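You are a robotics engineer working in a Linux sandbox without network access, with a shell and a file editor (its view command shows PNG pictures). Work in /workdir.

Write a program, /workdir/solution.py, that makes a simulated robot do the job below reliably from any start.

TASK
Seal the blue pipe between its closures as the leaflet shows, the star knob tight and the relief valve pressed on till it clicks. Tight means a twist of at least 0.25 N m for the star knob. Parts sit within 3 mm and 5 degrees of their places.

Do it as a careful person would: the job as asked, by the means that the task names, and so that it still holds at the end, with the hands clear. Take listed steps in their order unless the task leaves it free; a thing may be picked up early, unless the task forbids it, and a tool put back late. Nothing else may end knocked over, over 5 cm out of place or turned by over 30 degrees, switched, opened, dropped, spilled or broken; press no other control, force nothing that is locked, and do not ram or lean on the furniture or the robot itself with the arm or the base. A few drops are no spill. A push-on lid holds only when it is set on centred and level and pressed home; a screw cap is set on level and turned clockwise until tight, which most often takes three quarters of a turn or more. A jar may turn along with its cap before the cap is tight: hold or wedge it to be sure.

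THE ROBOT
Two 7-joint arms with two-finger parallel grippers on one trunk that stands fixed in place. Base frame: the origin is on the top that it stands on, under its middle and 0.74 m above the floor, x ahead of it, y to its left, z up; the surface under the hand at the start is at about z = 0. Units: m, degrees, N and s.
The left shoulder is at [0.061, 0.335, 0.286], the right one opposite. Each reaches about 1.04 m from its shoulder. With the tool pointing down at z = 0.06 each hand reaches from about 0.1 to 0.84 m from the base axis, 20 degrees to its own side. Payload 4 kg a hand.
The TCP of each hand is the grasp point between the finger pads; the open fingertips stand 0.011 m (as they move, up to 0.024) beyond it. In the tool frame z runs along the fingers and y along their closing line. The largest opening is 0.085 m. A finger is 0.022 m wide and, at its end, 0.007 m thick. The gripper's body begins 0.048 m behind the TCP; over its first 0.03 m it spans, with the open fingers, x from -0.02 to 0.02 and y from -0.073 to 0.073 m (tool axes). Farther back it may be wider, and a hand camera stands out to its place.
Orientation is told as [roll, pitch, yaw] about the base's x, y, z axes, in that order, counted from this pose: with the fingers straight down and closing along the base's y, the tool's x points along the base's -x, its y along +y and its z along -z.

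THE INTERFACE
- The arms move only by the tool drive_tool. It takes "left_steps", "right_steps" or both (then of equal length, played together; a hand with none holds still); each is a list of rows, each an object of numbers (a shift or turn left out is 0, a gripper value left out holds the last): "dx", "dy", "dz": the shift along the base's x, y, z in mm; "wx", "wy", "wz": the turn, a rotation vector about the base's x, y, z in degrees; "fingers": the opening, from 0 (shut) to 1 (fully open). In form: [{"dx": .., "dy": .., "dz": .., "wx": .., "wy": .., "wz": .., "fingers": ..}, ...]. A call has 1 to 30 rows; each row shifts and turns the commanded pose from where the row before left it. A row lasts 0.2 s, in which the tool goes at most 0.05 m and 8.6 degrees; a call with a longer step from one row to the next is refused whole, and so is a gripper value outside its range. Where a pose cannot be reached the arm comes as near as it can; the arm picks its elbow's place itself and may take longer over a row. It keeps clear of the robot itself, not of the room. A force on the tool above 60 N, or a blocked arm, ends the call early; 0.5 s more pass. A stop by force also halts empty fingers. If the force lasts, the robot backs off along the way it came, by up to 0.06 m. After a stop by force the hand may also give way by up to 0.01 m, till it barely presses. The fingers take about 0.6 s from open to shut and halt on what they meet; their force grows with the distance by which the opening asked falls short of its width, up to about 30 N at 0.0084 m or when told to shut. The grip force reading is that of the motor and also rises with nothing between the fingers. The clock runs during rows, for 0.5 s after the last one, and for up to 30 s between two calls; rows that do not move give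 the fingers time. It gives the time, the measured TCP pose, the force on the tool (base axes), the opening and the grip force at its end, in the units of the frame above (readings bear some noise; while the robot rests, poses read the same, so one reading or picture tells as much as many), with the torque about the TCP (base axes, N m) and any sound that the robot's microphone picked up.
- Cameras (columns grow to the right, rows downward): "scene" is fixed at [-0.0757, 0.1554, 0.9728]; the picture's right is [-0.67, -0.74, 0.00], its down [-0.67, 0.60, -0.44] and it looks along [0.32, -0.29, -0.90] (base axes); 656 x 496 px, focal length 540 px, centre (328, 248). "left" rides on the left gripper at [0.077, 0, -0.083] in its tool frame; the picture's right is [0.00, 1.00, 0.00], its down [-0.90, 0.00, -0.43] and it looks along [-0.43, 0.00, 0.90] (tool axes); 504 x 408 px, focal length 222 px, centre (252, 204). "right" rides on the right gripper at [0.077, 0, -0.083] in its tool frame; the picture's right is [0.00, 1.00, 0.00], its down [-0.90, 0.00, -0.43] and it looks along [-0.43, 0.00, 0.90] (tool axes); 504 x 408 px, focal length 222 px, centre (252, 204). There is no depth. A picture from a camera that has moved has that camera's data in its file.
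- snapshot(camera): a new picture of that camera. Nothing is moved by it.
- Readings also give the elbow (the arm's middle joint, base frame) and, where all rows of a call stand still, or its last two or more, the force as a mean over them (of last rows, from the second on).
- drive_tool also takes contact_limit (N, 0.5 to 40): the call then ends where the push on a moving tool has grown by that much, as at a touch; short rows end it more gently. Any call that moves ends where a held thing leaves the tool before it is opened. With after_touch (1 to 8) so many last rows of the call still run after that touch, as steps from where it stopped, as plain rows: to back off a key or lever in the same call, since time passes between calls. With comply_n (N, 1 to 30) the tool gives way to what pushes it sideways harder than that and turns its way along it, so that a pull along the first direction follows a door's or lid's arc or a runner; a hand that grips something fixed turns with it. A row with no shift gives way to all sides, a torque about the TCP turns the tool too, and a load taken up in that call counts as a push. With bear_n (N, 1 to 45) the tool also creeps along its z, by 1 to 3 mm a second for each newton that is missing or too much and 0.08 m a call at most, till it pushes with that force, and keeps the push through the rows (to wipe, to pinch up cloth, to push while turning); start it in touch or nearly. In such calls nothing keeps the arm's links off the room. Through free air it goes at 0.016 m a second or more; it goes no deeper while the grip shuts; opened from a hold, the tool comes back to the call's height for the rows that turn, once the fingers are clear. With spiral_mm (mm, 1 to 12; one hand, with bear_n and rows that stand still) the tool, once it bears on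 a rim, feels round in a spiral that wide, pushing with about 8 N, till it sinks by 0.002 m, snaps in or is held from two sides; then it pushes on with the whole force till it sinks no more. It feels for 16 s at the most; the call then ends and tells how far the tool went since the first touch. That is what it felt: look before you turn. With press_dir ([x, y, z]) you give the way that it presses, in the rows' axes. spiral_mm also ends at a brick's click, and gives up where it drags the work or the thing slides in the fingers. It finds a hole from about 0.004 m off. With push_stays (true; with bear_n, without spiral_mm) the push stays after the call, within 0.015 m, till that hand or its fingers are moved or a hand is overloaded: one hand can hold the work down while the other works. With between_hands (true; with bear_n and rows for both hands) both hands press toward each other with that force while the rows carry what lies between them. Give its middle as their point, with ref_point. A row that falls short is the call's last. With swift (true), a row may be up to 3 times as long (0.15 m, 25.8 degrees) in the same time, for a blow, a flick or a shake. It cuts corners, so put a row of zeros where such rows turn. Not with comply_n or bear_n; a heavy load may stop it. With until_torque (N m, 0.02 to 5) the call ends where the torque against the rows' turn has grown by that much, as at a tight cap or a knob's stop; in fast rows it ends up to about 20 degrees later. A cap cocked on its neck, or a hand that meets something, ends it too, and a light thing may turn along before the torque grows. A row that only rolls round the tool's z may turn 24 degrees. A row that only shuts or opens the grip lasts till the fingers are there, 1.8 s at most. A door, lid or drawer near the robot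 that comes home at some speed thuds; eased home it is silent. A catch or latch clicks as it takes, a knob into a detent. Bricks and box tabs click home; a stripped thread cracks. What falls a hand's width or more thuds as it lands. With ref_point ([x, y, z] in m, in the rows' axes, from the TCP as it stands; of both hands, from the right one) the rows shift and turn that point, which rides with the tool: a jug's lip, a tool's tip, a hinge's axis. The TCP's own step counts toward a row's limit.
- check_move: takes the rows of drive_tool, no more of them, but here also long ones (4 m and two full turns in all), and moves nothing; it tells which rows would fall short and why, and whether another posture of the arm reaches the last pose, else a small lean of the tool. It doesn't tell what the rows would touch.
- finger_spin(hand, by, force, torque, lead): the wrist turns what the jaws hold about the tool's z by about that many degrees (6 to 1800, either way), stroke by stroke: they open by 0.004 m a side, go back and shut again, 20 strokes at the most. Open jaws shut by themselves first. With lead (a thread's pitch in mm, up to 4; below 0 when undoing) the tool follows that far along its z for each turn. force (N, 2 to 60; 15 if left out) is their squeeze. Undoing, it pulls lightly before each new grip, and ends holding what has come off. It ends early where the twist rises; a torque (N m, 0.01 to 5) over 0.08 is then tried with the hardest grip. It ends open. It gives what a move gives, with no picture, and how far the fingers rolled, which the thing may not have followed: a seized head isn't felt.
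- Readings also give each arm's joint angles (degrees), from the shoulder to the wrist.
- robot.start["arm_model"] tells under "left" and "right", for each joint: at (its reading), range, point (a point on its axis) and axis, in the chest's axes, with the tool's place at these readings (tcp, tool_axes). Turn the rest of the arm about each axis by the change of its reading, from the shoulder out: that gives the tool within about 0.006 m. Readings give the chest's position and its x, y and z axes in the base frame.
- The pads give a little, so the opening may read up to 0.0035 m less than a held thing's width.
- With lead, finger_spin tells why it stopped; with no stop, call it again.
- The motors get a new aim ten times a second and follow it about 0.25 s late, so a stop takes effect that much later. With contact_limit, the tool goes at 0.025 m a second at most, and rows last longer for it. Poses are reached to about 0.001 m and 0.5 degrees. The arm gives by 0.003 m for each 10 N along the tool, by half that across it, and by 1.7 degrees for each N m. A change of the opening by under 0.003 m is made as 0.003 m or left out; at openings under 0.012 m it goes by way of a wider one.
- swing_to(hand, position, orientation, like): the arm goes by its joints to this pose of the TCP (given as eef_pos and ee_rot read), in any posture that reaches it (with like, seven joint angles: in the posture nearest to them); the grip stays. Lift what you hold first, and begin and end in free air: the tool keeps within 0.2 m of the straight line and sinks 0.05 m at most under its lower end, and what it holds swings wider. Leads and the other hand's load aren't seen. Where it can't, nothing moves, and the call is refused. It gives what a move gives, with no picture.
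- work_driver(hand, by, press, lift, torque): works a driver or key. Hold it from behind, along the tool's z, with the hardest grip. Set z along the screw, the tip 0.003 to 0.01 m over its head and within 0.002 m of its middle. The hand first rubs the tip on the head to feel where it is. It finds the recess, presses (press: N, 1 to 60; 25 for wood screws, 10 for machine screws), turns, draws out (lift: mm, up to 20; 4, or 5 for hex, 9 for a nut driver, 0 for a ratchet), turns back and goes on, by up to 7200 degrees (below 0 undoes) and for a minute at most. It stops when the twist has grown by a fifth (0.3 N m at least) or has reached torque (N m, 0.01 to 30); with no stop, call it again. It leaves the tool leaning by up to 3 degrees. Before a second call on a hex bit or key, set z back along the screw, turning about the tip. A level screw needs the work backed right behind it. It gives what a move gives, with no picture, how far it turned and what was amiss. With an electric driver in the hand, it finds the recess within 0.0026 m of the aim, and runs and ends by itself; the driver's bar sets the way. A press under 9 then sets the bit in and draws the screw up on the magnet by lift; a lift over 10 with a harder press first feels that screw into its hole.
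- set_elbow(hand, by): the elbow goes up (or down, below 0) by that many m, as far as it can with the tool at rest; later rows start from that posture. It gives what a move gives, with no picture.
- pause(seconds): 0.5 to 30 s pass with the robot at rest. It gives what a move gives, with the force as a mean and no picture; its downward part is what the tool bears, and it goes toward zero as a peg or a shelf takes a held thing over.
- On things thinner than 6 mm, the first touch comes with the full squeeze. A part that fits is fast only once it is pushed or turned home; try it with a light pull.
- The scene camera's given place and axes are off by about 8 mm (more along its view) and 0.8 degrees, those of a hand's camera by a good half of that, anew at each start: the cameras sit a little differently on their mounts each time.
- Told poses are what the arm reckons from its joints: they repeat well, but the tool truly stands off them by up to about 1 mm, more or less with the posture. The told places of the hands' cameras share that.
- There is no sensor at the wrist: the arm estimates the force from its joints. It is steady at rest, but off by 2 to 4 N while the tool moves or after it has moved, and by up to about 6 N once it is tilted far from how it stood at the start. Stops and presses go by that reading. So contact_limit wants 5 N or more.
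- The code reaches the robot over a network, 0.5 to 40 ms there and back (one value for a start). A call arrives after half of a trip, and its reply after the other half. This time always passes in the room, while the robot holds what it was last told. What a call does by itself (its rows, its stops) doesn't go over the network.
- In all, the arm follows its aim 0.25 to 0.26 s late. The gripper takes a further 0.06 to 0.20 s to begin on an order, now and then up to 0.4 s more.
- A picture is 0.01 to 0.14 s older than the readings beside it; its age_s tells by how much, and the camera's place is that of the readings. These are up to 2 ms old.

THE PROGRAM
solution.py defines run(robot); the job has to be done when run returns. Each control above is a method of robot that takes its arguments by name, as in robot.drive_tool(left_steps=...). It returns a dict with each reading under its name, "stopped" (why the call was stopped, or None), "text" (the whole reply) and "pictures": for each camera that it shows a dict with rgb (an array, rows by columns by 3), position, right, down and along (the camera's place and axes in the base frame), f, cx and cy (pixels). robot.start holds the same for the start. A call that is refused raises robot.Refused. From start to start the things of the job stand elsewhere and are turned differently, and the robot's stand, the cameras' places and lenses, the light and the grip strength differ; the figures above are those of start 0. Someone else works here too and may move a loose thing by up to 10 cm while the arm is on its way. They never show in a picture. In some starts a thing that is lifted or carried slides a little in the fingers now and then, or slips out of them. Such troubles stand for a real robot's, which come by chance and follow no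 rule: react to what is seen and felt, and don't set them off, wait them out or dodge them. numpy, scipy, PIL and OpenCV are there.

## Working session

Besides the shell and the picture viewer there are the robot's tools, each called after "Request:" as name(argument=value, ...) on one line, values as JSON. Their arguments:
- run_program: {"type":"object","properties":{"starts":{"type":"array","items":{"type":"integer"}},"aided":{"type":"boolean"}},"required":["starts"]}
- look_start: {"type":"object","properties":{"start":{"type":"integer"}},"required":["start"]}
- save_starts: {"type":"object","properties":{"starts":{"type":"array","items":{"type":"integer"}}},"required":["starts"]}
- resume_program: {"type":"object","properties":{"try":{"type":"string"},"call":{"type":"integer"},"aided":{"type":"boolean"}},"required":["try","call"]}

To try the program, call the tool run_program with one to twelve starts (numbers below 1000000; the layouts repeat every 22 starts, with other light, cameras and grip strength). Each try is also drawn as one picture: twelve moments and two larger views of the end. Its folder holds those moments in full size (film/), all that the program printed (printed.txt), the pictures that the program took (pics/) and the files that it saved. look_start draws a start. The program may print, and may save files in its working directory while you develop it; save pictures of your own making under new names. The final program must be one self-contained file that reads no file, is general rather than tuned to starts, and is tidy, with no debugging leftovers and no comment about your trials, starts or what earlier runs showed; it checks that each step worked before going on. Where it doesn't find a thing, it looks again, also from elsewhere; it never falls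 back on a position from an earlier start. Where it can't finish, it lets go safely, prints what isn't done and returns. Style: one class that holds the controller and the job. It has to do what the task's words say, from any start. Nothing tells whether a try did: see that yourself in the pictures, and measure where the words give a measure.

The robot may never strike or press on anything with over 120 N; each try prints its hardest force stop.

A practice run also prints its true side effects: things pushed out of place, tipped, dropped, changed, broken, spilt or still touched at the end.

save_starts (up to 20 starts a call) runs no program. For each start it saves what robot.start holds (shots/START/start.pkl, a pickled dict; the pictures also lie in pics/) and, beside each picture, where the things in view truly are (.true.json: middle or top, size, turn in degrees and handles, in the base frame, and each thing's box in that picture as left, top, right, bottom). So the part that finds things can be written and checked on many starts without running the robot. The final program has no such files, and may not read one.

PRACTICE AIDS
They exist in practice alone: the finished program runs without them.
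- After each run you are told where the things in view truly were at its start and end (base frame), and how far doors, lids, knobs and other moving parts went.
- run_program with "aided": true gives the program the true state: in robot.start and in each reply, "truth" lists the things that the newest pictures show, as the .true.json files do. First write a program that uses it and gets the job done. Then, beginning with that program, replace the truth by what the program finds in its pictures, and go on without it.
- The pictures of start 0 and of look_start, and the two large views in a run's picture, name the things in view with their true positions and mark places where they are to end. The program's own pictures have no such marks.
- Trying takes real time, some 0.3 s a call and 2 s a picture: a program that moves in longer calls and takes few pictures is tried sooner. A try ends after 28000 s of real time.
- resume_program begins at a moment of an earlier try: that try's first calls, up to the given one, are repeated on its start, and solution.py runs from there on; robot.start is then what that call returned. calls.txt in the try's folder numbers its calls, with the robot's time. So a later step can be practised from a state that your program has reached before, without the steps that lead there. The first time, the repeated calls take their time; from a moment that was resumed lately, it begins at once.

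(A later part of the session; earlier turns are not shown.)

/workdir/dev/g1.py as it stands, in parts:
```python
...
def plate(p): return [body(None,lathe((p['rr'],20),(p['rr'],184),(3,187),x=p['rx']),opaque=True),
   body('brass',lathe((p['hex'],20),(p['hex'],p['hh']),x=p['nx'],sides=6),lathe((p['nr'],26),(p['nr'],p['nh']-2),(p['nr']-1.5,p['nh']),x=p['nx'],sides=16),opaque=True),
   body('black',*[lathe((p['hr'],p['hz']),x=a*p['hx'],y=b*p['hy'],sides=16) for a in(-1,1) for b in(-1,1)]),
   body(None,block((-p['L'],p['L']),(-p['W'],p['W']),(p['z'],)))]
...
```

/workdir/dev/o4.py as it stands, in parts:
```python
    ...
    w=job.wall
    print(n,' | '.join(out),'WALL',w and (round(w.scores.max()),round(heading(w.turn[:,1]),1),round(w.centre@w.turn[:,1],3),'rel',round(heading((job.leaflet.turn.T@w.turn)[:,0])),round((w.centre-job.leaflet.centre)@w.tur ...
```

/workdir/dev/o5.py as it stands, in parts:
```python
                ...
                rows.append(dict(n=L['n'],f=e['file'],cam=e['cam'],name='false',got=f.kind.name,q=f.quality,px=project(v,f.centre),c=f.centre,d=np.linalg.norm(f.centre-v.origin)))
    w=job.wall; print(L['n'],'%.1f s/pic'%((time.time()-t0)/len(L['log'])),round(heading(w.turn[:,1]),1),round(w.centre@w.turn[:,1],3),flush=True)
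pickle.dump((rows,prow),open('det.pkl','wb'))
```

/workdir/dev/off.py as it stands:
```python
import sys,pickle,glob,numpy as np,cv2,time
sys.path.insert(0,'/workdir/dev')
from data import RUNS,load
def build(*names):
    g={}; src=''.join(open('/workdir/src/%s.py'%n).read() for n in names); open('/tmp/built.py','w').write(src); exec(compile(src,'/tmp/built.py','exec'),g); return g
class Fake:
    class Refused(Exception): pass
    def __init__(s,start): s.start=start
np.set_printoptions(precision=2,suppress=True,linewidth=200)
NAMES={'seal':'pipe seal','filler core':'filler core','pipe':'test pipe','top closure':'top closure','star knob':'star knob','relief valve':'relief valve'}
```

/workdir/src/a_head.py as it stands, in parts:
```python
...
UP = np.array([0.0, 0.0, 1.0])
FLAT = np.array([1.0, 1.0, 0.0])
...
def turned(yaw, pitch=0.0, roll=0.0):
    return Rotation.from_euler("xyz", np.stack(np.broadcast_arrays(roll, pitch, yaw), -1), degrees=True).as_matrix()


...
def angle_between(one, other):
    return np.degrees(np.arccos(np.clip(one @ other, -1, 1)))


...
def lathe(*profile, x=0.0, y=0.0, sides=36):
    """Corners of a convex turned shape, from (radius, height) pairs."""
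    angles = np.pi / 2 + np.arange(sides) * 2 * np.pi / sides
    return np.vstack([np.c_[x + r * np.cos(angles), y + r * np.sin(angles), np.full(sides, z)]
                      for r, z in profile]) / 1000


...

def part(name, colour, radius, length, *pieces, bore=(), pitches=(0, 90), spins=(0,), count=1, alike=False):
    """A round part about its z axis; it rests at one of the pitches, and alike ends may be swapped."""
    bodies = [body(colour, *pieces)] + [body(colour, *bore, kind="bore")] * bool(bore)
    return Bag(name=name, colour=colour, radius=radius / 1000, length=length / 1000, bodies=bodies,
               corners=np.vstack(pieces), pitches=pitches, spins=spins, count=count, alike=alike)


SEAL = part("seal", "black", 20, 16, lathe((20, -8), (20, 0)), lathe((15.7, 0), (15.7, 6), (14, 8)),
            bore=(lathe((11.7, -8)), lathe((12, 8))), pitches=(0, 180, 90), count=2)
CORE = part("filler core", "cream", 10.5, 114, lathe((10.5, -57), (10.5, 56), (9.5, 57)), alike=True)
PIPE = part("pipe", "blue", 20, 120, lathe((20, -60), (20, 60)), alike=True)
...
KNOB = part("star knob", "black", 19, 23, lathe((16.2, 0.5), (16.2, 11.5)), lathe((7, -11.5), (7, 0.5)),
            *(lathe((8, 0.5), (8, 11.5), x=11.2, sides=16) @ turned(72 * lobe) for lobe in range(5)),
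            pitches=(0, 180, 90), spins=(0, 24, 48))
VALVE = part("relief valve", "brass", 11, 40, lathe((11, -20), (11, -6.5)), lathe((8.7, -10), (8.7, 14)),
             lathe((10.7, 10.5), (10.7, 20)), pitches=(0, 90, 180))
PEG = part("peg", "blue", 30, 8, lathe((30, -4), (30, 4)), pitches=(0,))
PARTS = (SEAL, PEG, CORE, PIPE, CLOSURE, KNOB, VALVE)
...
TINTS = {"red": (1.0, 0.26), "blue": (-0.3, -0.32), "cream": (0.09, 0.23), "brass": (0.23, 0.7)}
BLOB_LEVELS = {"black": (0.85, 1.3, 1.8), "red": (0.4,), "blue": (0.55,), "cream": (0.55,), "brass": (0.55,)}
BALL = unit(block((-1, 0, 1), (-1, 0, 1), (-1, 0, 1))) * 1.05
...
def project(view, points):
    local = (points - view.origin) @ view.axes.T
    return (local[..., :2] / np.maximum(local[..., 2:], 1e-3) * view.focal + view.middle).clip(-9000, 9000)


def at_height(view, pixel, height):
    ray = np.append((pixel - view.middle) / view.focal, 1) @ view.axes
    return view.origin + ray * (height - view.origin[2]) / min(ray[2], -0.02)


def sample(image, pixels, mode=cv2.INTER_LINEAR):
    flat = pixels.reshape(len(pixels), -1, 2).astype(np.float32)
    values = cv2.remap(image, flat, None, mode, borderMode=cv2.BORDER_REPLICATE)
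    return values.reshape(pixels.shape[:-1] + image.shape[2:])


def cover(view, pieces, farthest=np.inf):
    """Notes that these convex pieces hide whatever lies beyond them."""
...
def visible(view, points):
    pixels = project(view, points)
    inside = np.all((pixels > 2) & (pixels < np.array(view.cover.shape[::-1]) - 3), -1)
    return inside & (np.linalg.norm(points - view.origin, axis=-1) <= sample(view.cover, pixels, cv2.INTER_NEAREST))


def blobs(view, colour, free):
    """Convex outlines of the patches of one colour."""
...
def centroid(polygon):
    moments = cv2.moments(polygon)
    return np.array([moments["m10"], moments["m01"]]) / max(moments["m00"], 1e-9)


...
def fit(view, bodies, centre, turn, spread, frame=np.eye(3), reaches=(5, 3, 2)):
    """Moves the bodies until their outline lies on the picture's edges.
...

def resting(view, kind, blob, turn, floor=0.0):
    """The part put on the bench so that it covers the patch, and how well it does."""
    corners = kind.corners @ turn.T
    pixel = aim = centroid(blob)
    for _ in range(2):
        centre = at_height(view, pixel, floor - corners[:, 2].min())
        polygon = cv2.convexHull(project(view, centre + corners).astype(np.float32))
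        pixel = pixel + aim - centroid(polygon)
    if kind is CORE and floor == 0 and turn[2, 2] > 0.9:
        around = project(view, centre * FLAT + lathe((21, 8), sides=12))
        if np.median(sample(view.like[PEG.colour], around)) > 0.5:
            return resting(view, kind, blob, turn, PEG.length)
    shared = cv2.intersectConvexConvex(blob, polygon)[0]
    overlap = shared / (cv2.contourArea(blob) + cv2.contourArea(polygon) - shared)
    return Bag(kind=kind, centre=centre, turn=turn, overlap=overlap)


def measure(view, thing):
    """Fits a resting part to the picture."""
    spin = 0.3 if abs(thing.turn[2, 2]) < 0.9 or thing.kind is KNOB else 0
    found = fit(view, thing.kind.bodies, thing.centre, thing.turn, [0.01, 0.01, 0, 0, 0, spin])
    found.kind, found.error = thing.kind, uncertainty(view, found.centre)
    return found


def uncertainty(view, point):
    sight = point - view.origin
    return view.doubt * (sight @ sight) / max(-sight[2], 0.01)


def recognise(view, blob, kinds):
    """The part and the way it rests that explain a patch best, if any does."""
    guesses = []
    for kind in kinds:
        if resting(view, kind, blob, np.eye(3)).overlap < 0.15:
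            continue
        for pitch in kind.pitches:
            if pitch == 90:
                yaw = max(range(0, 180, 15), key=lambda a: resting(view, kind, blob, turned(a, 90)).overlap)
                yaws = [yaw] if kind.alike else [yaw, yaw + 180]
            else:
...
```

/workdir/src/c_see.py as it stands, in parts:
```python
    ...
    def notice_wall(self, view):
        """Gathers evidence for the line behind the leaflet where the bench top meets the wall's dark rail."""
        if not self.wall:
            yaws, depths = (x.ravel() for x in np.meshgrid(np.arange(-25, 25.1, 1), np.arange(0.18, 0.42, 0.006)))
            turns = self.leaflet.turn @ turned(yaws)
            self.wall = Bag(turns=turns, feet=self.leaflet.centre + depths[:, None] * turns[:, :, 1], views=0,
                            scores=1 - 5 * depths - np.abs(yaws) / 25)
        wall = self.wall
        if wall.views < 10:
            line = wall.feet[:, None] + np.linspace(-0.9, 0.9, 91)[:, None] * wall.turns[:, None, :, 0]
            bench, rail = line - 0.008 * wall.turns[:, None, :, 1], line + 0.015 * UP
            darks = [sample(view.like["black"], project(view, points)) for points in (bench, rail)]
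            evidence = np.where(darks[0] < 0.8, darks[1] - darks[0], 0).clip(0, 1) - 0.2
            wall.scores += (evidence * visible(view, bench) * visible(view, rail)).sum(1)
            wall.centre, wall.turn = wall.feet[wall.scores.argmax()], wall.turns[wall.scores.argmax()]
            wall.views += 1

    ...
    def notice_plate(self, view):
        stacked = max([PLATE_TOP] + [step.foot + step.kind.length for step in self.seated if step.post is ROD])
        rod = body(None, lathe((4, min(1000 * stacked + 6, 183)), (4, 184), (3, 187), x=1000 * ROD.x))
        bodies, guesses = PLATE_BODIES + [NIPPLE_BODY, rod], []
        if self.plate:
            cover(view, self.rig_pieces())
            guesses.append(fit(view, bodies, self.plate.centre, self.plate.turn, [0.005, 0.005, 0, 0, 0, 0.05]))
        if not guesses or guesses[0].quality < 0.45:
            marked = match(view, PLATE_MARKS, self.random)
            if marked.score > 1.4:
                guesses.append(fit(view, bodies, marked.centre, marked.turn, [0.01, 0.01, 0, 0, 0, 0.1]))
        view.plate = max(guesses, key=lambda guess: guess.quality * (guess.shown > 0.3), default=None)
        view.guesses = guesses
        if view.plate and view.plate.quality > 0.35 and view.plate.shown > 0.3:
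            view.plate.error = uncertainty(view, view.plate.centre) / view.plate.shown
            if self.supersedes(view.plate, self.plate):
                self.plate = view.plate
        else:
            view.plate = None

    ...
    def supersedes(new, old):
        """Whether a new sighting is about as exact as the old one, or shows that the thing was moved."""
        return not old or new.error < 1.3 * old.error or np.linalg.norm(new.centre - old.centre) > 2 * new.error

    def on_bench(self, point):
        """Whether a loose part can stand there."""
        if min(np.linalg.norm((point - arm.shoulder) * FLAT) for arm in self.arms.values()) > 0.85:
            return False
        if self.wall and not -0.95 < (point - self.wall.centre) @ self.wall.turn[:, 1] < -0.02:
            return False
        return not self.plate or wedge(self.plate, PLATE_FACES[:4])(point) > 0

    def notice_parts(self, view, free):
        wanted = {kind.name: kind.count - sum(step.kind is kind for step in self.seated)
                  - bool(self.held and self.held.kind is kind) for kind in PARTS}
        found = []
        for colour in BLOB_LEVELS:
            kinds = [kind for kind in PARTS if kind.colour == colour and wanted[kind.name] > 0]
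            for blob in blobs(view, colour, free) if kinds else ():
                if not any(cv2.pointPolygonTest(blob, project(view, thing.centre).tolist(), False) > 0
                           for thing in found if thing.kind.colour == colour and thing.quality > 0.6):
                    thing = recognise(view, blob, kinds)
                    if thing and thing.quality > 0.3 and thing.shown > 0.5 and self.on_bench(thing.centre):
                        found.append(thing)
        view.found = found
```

View /workdir/pics/t.png

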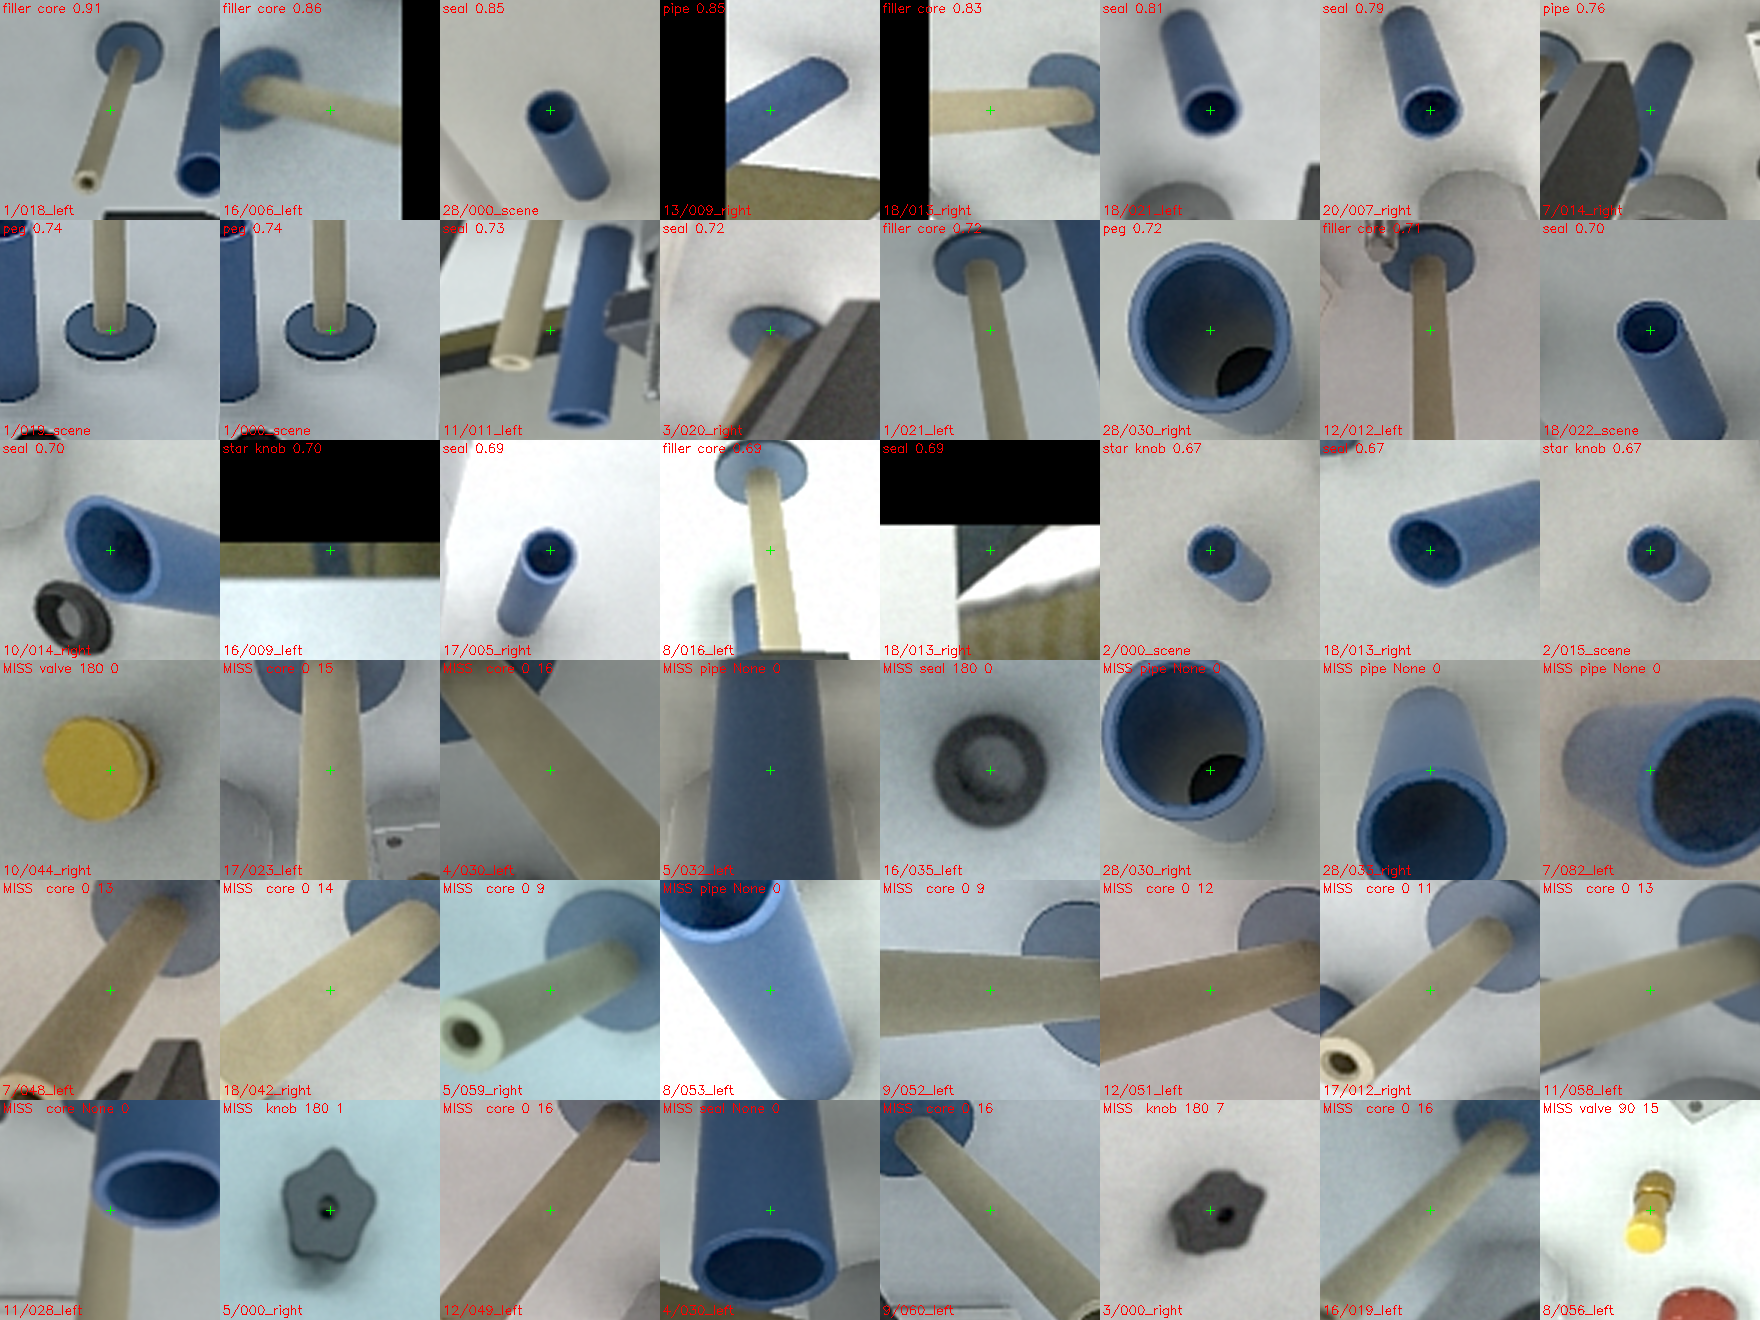

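View /workdir/pics/a.png

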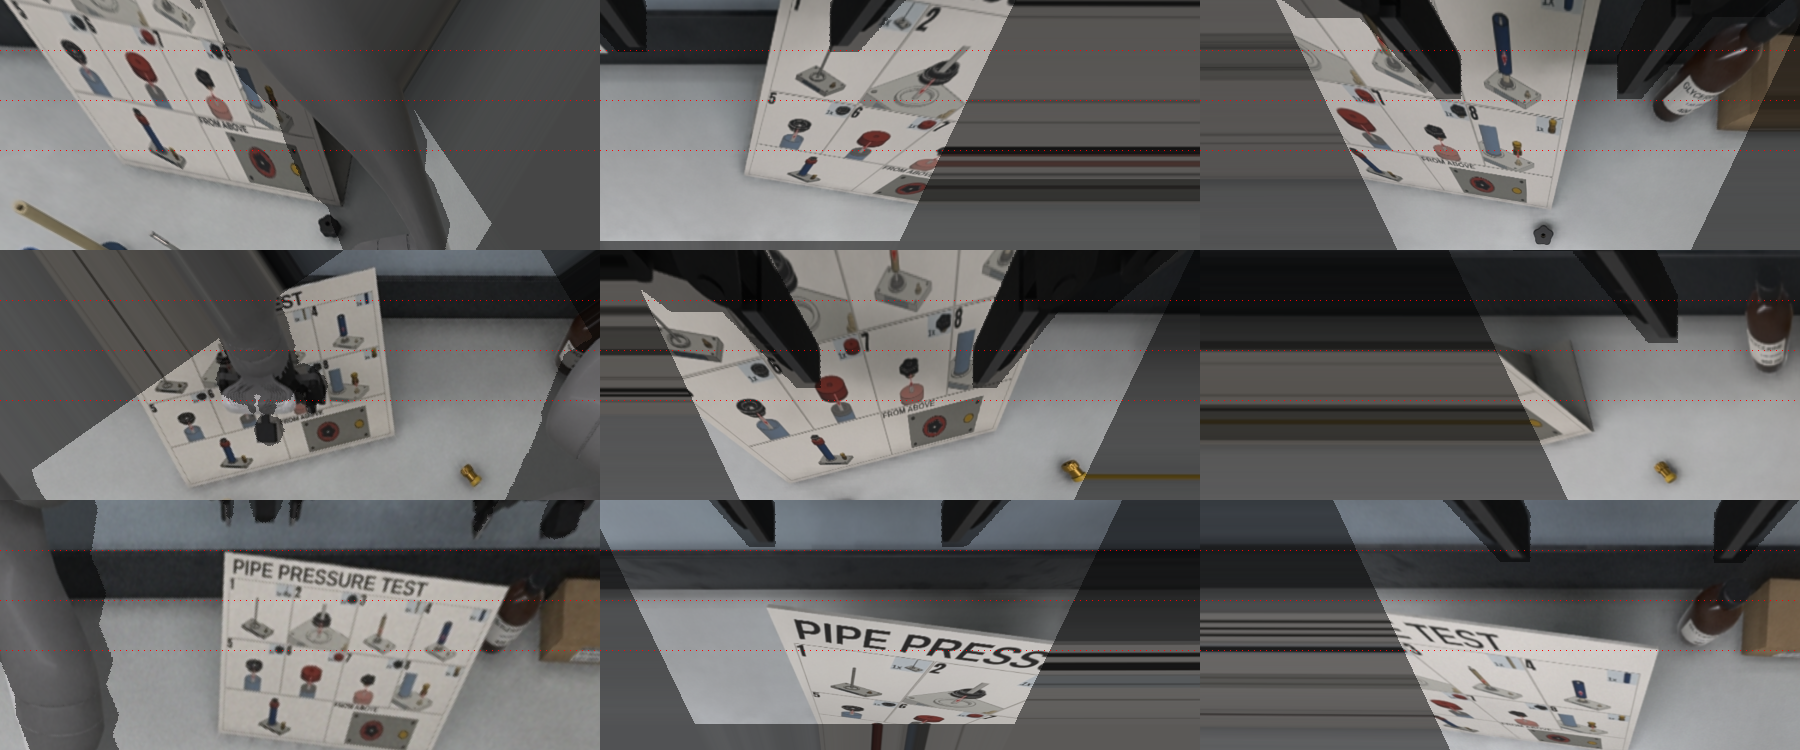

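```bash
cd /workdir/src; python3 - <<'E'
s=open('a_head.py').read()
s=s.replace('''BLOB_LEVELS = {"black": (0.85, 1.3, 1.8), "red": (0.4,), "blue": (0.55,), "cream": (0.55,), "brass": (0.55,)}''',
'''BLOB_LEVELS = {"blue": (0.25, 0.55), "cream": (0.5,), "red": (0.4,), "brass": (0.55,), "black": (0.85, 1.3, 1.8)}''')
s=s[:s.index('def resting(')]
s+='''def resting(view, kind, blob, turn, floor=0.0):
    """The part put on the bench so that it covers the patch, and how well it does."""
    corners = kind.corners @ turn.T
    pixel = aim = centroid(blob)
    for _ in range(2):
        centre = at_height(view, pixel, floor - corners[:, 2].min())
        polygon = cv2.convexHull(project(view, centre + corners).astype(np.float32))
        pixel = pixel + aim - centroid(polygon)
    shared = cv2.intersectConvexConvex(blob, polygon)[0]
    overlap = shared / (cv2.contourArea(blob) + cv2.contourArea(polygon) - shared)
    return Bag(kind=kind, centre=centre, turn=turn, overlap=overlap)


def rests(view, kind, blob):
    """The ways in which a part may rest to make this patch."""
    if kind is CORE:
        guess = resting(view, kind, blob, np.eye(3), PEG.length)
        around = project(view, guess.centre * FLAT + lathe((21, 8), sides=12))
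        if np.median(sample(view.like[PEG.colour], around)) > 0.2:
            return [guess]
    guesses = []
    for pitch in kind.pitches if resting(view, kind, blob, np.eye(3)).overlap > 0.15 else ():
        yaws = kind.spins
        if pitch == 90:
            yaw = max(range(0, 180, 15), key=lambda a: resting(view, kind, blob, turned(a, 90)).overlap)
            yaws = [yaw] if kind.alike else [yaw, yaw + 180]
        guesses += [resting(view, kind, blob, turned(yaw, pitch)) for yaw in yaws]
    return guesses


def uncertainty(view, point):
    sight = point - view.origin
    return view.doubt * (sight @ sight) / max(-sight[2], 0.01)


def measure(view, thing):
    """Fits a resting part to the picture. A part that has fallen over is believed less readily."""
    kind, pitch = thing.kind, round(angle_between(thing.turn[:, 2], UP) / 90) * 90
    spin = 0.3 if pitch == 90 or kind is KNOB else 0
    found = fit(view, kind.bodies, thing.centre, thing.turn, [0.01, 0.01, 0, 0, 0, spin])
    found.kind, found.error = kind, uncertainty(view, found.centre) / max(found.shown, 0.1) ** 2
    found.credit = found.quality * found.shown ** 0.5 - 0.12 * (pitch not in kind.pitches[:kind.usual])
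    return found


def same_rest(one, other):
    agreement = one.turn[:, 2] @ other.turn[:, 2]
    return one.kind is other.kind and (abs(agreement) if one.kind.alike else agreement) > 0.8


def same_spot(one, other):
    reach = one.error + other.error + one.kind.radius
    return one.kind.colour == other.kind.colour and np.linalg.norm(one.centre - other.centre) < min(reach, 0.06)


def recognise(view, blob, kinds, known):
    """The part that explains a patch best. The lead that it has over its rivals is handed on between pictures."""
    guesses = [guess for kind in kinds for guess in rests(view, kind, blob)]
    least = max([0.62] + [guess.overlap - 0.15 for guess in guesses])
    found = [measure(view, guess) for guess in guesses if guess.overlap >= least]
    for thing in found:
        thing.lead = thing.credit + max((old.lead for old in known if same_spot(old, thing) and same_rest(old, thing)),
                                        default=0)
    best = max(found, key=lambda thing: thing.lead, default=None)
    if best:
        best.lead = min([0.15] + [best.lead - rival.lead for rival in found if not same_rest(rival, best)])
    return best
'''
s=s.replace('''def part(name, colour, radius, length, *pieces, bore=(), pitches=(0, 90), spins=(0,), count=1, alike=False):
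    """A round part about its z axis; it rests at one of the pitches, and alike ends may be swapped."""''',
'''def part(name, colour, radius, length, *pieces, bore=(), pitches=(0, 90), usual=1, spins=(0,), count=1, alike=False):
    """A round part about its z axis. It rests at one of the pitches, mostly the first; alike ends may be swapped."""''')
s=s.replace("pitches=pitches, spins=spins","pitches=pitches, usual=usual, spins=spins").replace("pitches=(0, 180, 90), count=2)","pitches=(0, 180, 90), usual=2, count=2)").replace("pitches=(0, 90, 180))","pitches=(0, 90, 180), usual=2)")
open('a_head.py','w').write(s)
s=open('c_see.py').read()
s=s.replace('''            bench, rail = line - 0.008 * wall.turns[:, None, :, 1], line + 0.015 * UP
            darks = [sample(view.like["black"], project(view, points)) for points in (bench, rail)]
            evidence = np.where(darks[0] < 0.8, darks[1] - darks[0], 0).clip(0, 1) - 0.2
            wall.scores += (evidence * visible(view, bench) * visible(view, rail)).sum(1)
''','''            for gap in (0.008, 0.022):
                bench, rail = (line + side * gap * wall.turns[:, None, :, 1] for side in (-1, 1))
                rises = np.diff([sample(view.like["black"], project(view, x)) for x in (bench, rail)], axis=0)[0]
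                wall.scores += ((rises - 0.5).clip(0, 1) * visible(view, bench) * visible(view, rail)).sum(1)
''')
s=s.replace("scores=1 - 5 * depths - np.abs(yaws) / 25","scores=-10 * depths - np.abs(yaws) / 10")
s=s.replace('''        view.plate = max(guesses, key=lambda guess: guess.quality * (guess.shown > 0.3), default=None)
        view.guesses = guesses
        if view.plate and view.plate.quality > 0.35 and view.plate.shown > 0.3:
''','''        view.plate = max(guesses, key=lambda guess: guess.quality * guess.shown ** 0.5, default=None)
        view.guesses = guesses
        if view.plate and view.plate.quality * view.plate.shown ** 0.5 > 0.36:
''')
s=s[:s.index('    def notice_parts(')]
s+='''    def missing(self, kind):
        """How many parts of this kind must still be somewhere on the bench."""
        return kind.count - sum(step.kind is kind for step in self.seated) - bool(self.held and self.held.kind is kind)

    def notice_parts(self, view, free):
        """Recognises the coloured patches, and follows or forgets the parts that no patch accounts for."""
        found = []
        for colour in BLOB_LEVELS:
            kinds = [kind for kind in PARTS if kind.colour == colour and self.missing(kind)]
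            for blob in blobs(view, colour, free) if kinds else ():
                middle = centroid(blob).tolist()
                if not any(cv2.pointPolygonTest(thing.blob, middle, False) > 0 for thing in found
                           if thing.kind.colour == colour or thing.kind is PIPE):
                    thing = recognise(view, blob, kinds, self.loose)
                    if thing and thing.credit > 0.5 and self.on_bench(thing.centre):
                        thing.blob = blob
                        found.append(thing)
        view.found = list(found)
        cover(view, [thing.centre + thing.kind.corners @ thing.turn.T for thing in found if thing.kind.alike])
        kept = []
        for old in self.loose:
            new = next((thing for thing in found if same_spot(old, thing)), None)
            if not new:
                new = measure(view, old)
                new.lead = old.lead
                if new.credit < 0.4:
                    if new.quality > 0.3 or new.shown < 0.7 or new.error > max(2 * old.error, 0.008):
                        kept.append(old)
                    continue
                found.append(new)
            if not self.supersedes(new, old):
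                found = [thing for thing in found if thing is not new]
                kept.append(old)
        for thing in found:
            thing.view = view
        self.loose = []
        for thing in sorted(found + kept, key=lambda thing: 10 * thing.error - thing.credit):
            if self.missing(thing.kind) and not any(same_spot(thing, other) for other in self.loose):
                self.loose.append(thing)

    def believed(self, kind):
        """The most credible sightings of a kind of part, no more than there can be."""
        return [thing for thing in self.loose if thing.kind is kind][:self.missing(kind)]
'''
open('c_see.py','w').write(s)
s=open('../dev/o5.py').read()
s=s.replace("    w=job.wall;","""        if e is L['log'][2] or e is L['log'][min(6,len(L['log'])-1)] or e is L['log'][-1]:
            out=[]
            for t in T:
                kind=[k for k in PARTS if NAMES.get(k.name)==t['name']]
                if kind:
                    B=job.believed(kind[0]); f=min(B,key=lambda f:np.linalg.norm(f.centre-t['centre']),default=None)
                    out.append(t['name'].split()[1][:4]+('-' if not f else '%.0f%s'%(1e3*np.linalg.norm(f.centre-t['centre']),'' if same_rest(f,Bag(kind=kind[0],turn=turned(t['yaw'],t['tilt']))) else 'X')))
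                if t['name']=='bottom closure': out.append('plate'+('%.0f'%(1e3*np.linalg.norm((job.plate.centre-t['centre'])[:2])) if job.plate else '-'))
            print('    ',len(job.loose),*out)
    w=job.wall;""")
open('../dev/o5.py','w').write(s)
E
cd ../dev;  python3 o4.py | sed 's/s [0-9].*WALL//' | paste - - ; python3 o5.py; python3 o6.py | sed 's/np.float64//g' | head -40
```

```text
0  (75, (1.2), (0.683), 'rel', 6, (0.24)) 1.9s	1  (64, (-4.8), (0.647), 'rel', 4, (0.24)) 1.9s
2  (137, (2.1), (0.614), 'rel', 10, (0.3)) 1.8s	3  (63, (45.4), (0.469), 'rel', -9, (0.35)) 2.3s
4  (91, (0.3), (0.664), 'rel', -14, (0.28)) 1.7s	5  (67, (-0.2), (0.621), 'rel', 12, (0.29)) 1.6s
6  (80, (0.3), (0.672), 'rel', 0, (0.29)) 1.7s	7  (96, (-1.0), (0.624), 'rel', 11, (0.25)) 1.6s
8  (71, (1.0), (0.647), 'rel', -2, (0.26)) 2.1s	9  (92, (-0.3), (0.669), 'rel', 5, (0.27)) 2.1s
10  (57, (52.4), (0.452), 'rel', 2, (0.32)) 2.9s	11  (56, (0.0), (0.625), 'rel', 5, (0.32)) 2.6s
12  (76, (-0.4), (0.613), 'rel', -12, (0.28)) 1.9s	13  (62, (0.5), (0.678), 'rel', -17, (0.29)) 1.9s
14  (73, (1.8), (0.616), 'rel', -1, (0.28)) 1.7s	15  (72, (-0.2), (0.67), 'rel', -2, (0.25)) 1.9s
16  (17, (178.2), (0.32), 'rel', 4, (0.22)) 3.4s	17  (115, (0.1), (0.621), 'rel', 9, (0.25)) 1.9s
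18  (27, (45.9), (0.468), 'rel', -13, (0.24)) 2.0s	19  (69, (0.5), (0.678), 'rel', -4, (0.22)) 1.7s
20  (124, (3.5), (0.597), 'rel', 12, (0.24)) 2.3s	21  (85, (0.6), (0.617), 'rel', 1, (0.34)) 1.8s
22  (54, (0.3), (0.677), 'rel', 4, (0.23)) 1.9s	23  (78, (1.3), (0.684), 'rel', 10, (0.26)) 1.7s
24  (126, (0.9), (0.623), 'rel', 8, (0.3)) 1.8s	25  (65, (45.3), (0.466), 'rel', -7, (0.34)) 2.3s
26  (68, (-0.4), (0.67), 'rel', -15, (0.28)) 1.6s	27  (122, (0.1), (0.616), 'rel', 12, (0.28)) 1.6s
28  (67, (-0.8), (0.666), 'rel', -1, (0.29)) 2.1s	29  (105, (2.0), (0.621), 'rel', 14, (0.26)) 1.9s
30  (92, (-0.2), (0.671), 'rel', -3, (0.29)) 2.1s	31  (78, (4.1), (0.651), 'rel', 10, (0.25)) 1.8s
32  (61, (45.9), (0.464), 'rel', -5, (0.27)) 2.5s	33  (79, (0.4), (0.622), 'rel', 5, (0.32)) 2.1s
34  (110, (0.1), (0.619), 'rel', -11, (0.28)) 1.5s	35  (39, (5.9), (0.672), 'rel', -12, (0.25)) 2.1s
36  (68, (-0.1), (0.619), 'rel', -3, (0.28)) 1.9s	37  (93, (0.6), (0.678), 'rel', 0, (0.26)) 2.0s
38  (14, (179.9), (0.311), 'rel', 8, (0.23)) 2.6s	41  (101, (0.0), (0.67), 'rel', -6, (0.21)) 2.0s
     7 plate24 seal38 core43 pipe44 seal19 clos18 knob1 valv-
     8 plate0 seal1 core1 pipe2 seal1 clos1 knob1 valv0
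     8 plate1 seal0 core1 pipe1 seal0 clos1 knob1 valv0
1 0.3 s/pic -3.2 0.675
     2 plate16 seal18 core- pipe16 seal353X clos- knob- valv- plate15
     7 plate1 seal1 core6 pipe0 seal2 clos1 knob2 valv1 plate1
     7 plate1 seal1 core6 pipe0 seal2 clos1 knob2 valv1 plate1
2 0.4 s/pic 2.0 0.615
     7 plate- seal23 core27 pipe- seal1 clos1 knob2 valv1
     8 plate- seal2 core1 pipe1 seal1 clos1 knob2 valv1
     8 plate1 seal1 core0 pipe0 seal0 clos0 knob2 valv0
3 0.4 s/pic 45.4 0.47
     7 plate13 seal15 core0 pipe13 seal16 clos- knob13 valv2
     8 plate0 seal1 core0 pipe0 seal1 clos0 knob1 valv0
     8 plate1 seal1 core0 pipe2 seal1 clos1 knob1 valv0
4 0.3 s/pic 0.3 0.664
     1 plate- seal- core- pipe- seal- clos- knob2 valv-
     8 plate2 seal3 core5 pipe3 seal1X clos2 knob2 valv1
     8 plate1 seal2 core1 pipe1 seal0 clos1 knob2 valv2
5 0.3 s/pic 2.0 0.611
     5 plate2 seal- core3 pipe3 seal- clos- knob4 valv3
     8 plate3 seal2 core2 pipe2 seal3 clos2 knob2 valv2
     8 plate1 seal0 core0 pipe0 seal0 clos0 knob1 valv1
7 0.3 s/pic 0.9 0.622
     5 plate43 seal- pipe70X seal- clos36 knob42 valv40 core-
     9 plate1 seal0 pipe3 seal1 clos1 knob1 valv1 core5
     8 plate0 seal0 pipe1 seal0 clos1 knob1 valv1 core1
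8 0.4 s/pic 1.1 0.647
     6 plate1 seal384X core0 pipe- seal6 clos1 knob1 valv2
     9 plate0 seal1 core4 pipe2 seal0 clos1 knob2 valv1
     8 plate1 seal1 core0 pipe1 seal1 clos0 knob1 valv1
9 0.4 s/pic 0.6 0.664
     6 plate1 seal24 core2 pipe- seal1 clos1 knob2 valv0
     8 plate1 seal1 core1 pipe1 seal1 clos1 knob2 valv0
     9 plate1 seal0 core1 pipe1 seal1 clos1 knob1 valv1
10 0.4 s/pic 48.0 0.46
     6 plate9 seal220X core4 pipe2 seal10 knob1 valv2 clos-
     9 plate1 seal1 core3 pipe5 seal0 knob2 valv2 clos2
     8 plate0 seal1 core1 pipe1 seal0 knob1 valv1 clos1
11 0.4 s/pic -0.3 0.62
     8 plate1 seal20 core0 pipe21 seal1 clos18 knob17 valv3
     9 plate1 seal1 core80X pipe1 seal1 clos1 knob1 valv0
     8 plate0 seal1 core1 pipe1 seal1 clos0 knob1 valv1
12 0.3 s/pic -0.3 0.613
     6 plate1 seal7 core2 pipe- seal8 clos- knob1 valv0
     8 plate1 seal0 core0 pipe57X seal1 clos0 knob1 valv1
     8 plate0 seal0 core9 pipe0 seal0 clos0 knob1 valv0
13 0.4 s/pic 0.3 0.677
     8 plate2 seal11 core14 pipe11 seal15 clos1 knob16 valv15
     9 plate2 seal2 core5 pipe0 seal1 clos1 knob2 valv2
     8 plate1 seal0 core1 pipe1 seal0 clos0 knob1 valv1
16 0.5 s/pic 178.8 0.319
     2 plate15 seal15 core- pipe- seal439X clos- knob- valv1
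     7 plate1 seal15 core1 pipe1 seal1 clos0 knob3 valv1
     8 plate2 seal1 core0 pipe1 seal1 clos2 knob2 valv1
17 0.3 s/pic 0.2 0.622
     7 plate1 seal12 core16 pipe- seal1 clos1 knob1 valv1
     8 plate1 seal1 core1 pipe1 seal1 clos1 knob1 valv1
     9 plate1 seal1 core1 pipe0 seal1 clos1 knob2 valv1
18 0.3 s/pic 46.0 0.473
     5 plate- seal44 core49 pipe- seal36 clos33 knob- valv- plate- seal30 core111 pipe- seal20 core112 seal60 core181 pipe-
     9 plate1 seal1 core1 pipe1 seal1 clos1 knob1 valv0 plate46 seal66 core151 pipe54 seal17 core152 seal101 core228 pipe54
20 0.5 s/pic 3.5 0.591
     8 plate0 seal14 core1 pipe18 seal11 clos10 knob1 valv0
     8 plate0 seal1 core0 pipe1 seal1 clos1 knob1 valv1
     8 plate1 seal1 core1 pipe17 seal1 clos0 knob1 valv0
28 0.3 s/pic -0.7 0.672
filler core   scene vis  13 found  12 right  12  q [0.71 0.72 0.83]  err/u [0.7 2.1 2.2] wrong {}
filler core   far   vis  11 found   9 right   9  q [0.76 0.77 0.82]  err/u [0.2 0.5 0.6] wrong {}
filler core   mid   vis  14 found  10 right  10  q [0.54 0.68 0.81]  err/u [0.3 0.6 0.7] wrong {}
filler core   near  vis  22 found  22 right  22  q [0.67 0.79 0.87]  err/u [0.5 1.  1.3] wrong {}
pipe          scene vis   8 found   6 right   6  q [0.59 0.69 0.81]  err/u [0.7 1.2 1.2] wrong {}
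pipe          far   vis   6 found   6 right   6  q [0.51 0.58 0.73]  err/u [0.2 0.4 0.5] wrong {}
pipe          mid   vis   1 found   1 right   1  q [0.78 0.78 0.78]  err/u [0.1 0.1 0.1] wrong {}
pipe          near  vis  19 found  17 right  17  q [0.53 0.61 0.82]  err/u [0.5 0.8 1. ] wrong {}
relief valve  scene vis  22 found  20 right  20  q [0.65 0.77 0.83]  err/u [0.4 0.7 0.8] wrong {}
relief valve  far   vis  40 found  39 right  39  q [0.71 0.76 0.83]  err/u [0.3 0.7 1. ] wrong {}
relief valve  mid   vis  34 found  34 right  34  q [0.7  0.75 0.82]  err/u [0.5 0.9 2.1] wrong {}
relief valve  near  vis  37 found  37 right  37  q [0.58 0.69 0.78]  err/u [0.6 1.  1.5] wrong {}
seal          scene vis  51 found  51 right  49  q [0.81 0.82 0.91]  err/u [0.5 0.9 1.2] wrong {('seal', 180): 2}
seal          far   vis  80 found  78 right  76  q [0.76 0.84 0.89]  err/u [0.3 0.8 5.6] wrong {('seal', 180): 1, ('star knob', 180): 1}
seal          mid   vis  64 found  64 right  64  q [0.79 0.83 0.9 ]  err/u [0.4 0.7 1.3] wrong {}
seal          near  vis  66 found  66 right  66  q [0.76 0.82 0.9 ]  err/u [0.5 0.9 1.9] wrong {}
star knob     scene vis  21 found  21 right  17  q [0.69 0.78 0.89]  err/u [0.5 0.7 1.2] wrong {('seal', 180): 4}
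star knob     far   vis  49 found  49 right  48  q [0.73 0.86 0.89]  err/u [0.6 1.  1.5] wrong {('seal', 180): 1}
star knob     mid   vis  33 found  33 right  33  q [0.82 0.88 0.91]  err/u [0.8 1.3 1.7] wrong {}
star knob     near  vis  42 found  42 right  42  q [0.8  0.85 0.9 ]  err/u [1.  1.7 2.4] wrong {}
top closure   scene vis  18 found  18 right  18  q [0.7  0.72 0.91]  err/u [0.6 0.9 1. ] wrong {}
top closure   far   vis  39 found  39 right  39  q [0.81 0.89 0.91]  err/u [0.3 0.7 0.8] wrong {}
top closure   mid   vis  19 found  19 right  19  q [0.74 0.81 0.88]  err/u [0.6 0.8 0.9] wrong {}
top closure   near  vis  31 found  31 right  31  q [0.63 0.7  0.83]  err/u [0.5 1.  1.4] wrong {}
17 false
013_start13/pics/009_right.png pipe 0.85 [ 14. 243.] [0.03 0.57 0.02] 0.81
011_start1/pics/000_scene.png peg 0.74 [298. 206.] [0.28 0.37 0.  ] 1.16
011_start1/pics/019_scene.png peg 0.74 [298. 206.] [0.28 0.37 0.  ] 1.16
012_start11/pics/011_left.png seal 0.73 [187. 329.] [-0.1   0.22  0.02] 0.69
011_start3/pics/020_right.png seal 0.72 [133. 248.] [ 0.19 -0.12  0.01] 0.45
011_start1/pics/021_left.png filler core 0.72 [293. 351.] [0.29 0.38 0.01] 0.55
013_start12/pics/012_left.png filler core 0.71 [260. 338.] [0.25 0.34 0.01] 0.52
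012_start8/pics/016_left.png filler core 0.7 [281. 349.] [0.11 0.14 0.01] 0.54
013_start18/pics/067_right.png seal 0.66 [141. 251.] [ 0.19 -0.25  0.01] 0.43
013_start20/pics/011_scene.png peg 0.64 [270. 253.] [0.24 0.03 0.  ] 2.48
013_start20/pics/000_scene.png peg 0.64 [270. 253.] [0.24 0.03 0.  ] 2.48
012_start10/pics/057_right.png filler core 0.63 [200. 331.] [ 0.27 -0.03  0.01] 0.5
011_start16/pics/015_right.png seal 0.62 [311. 224.] [ 0.42 -0.49  0.02] 0.55
013_start13/pics/045_right.png pipe 0.59 [203. 322.] [0.09 0.51 0.06] 0.52
012_start9/pics/011_left.png star knob 0.58 [399. 300.] [0.21 0.41 0.01] 0.72
```

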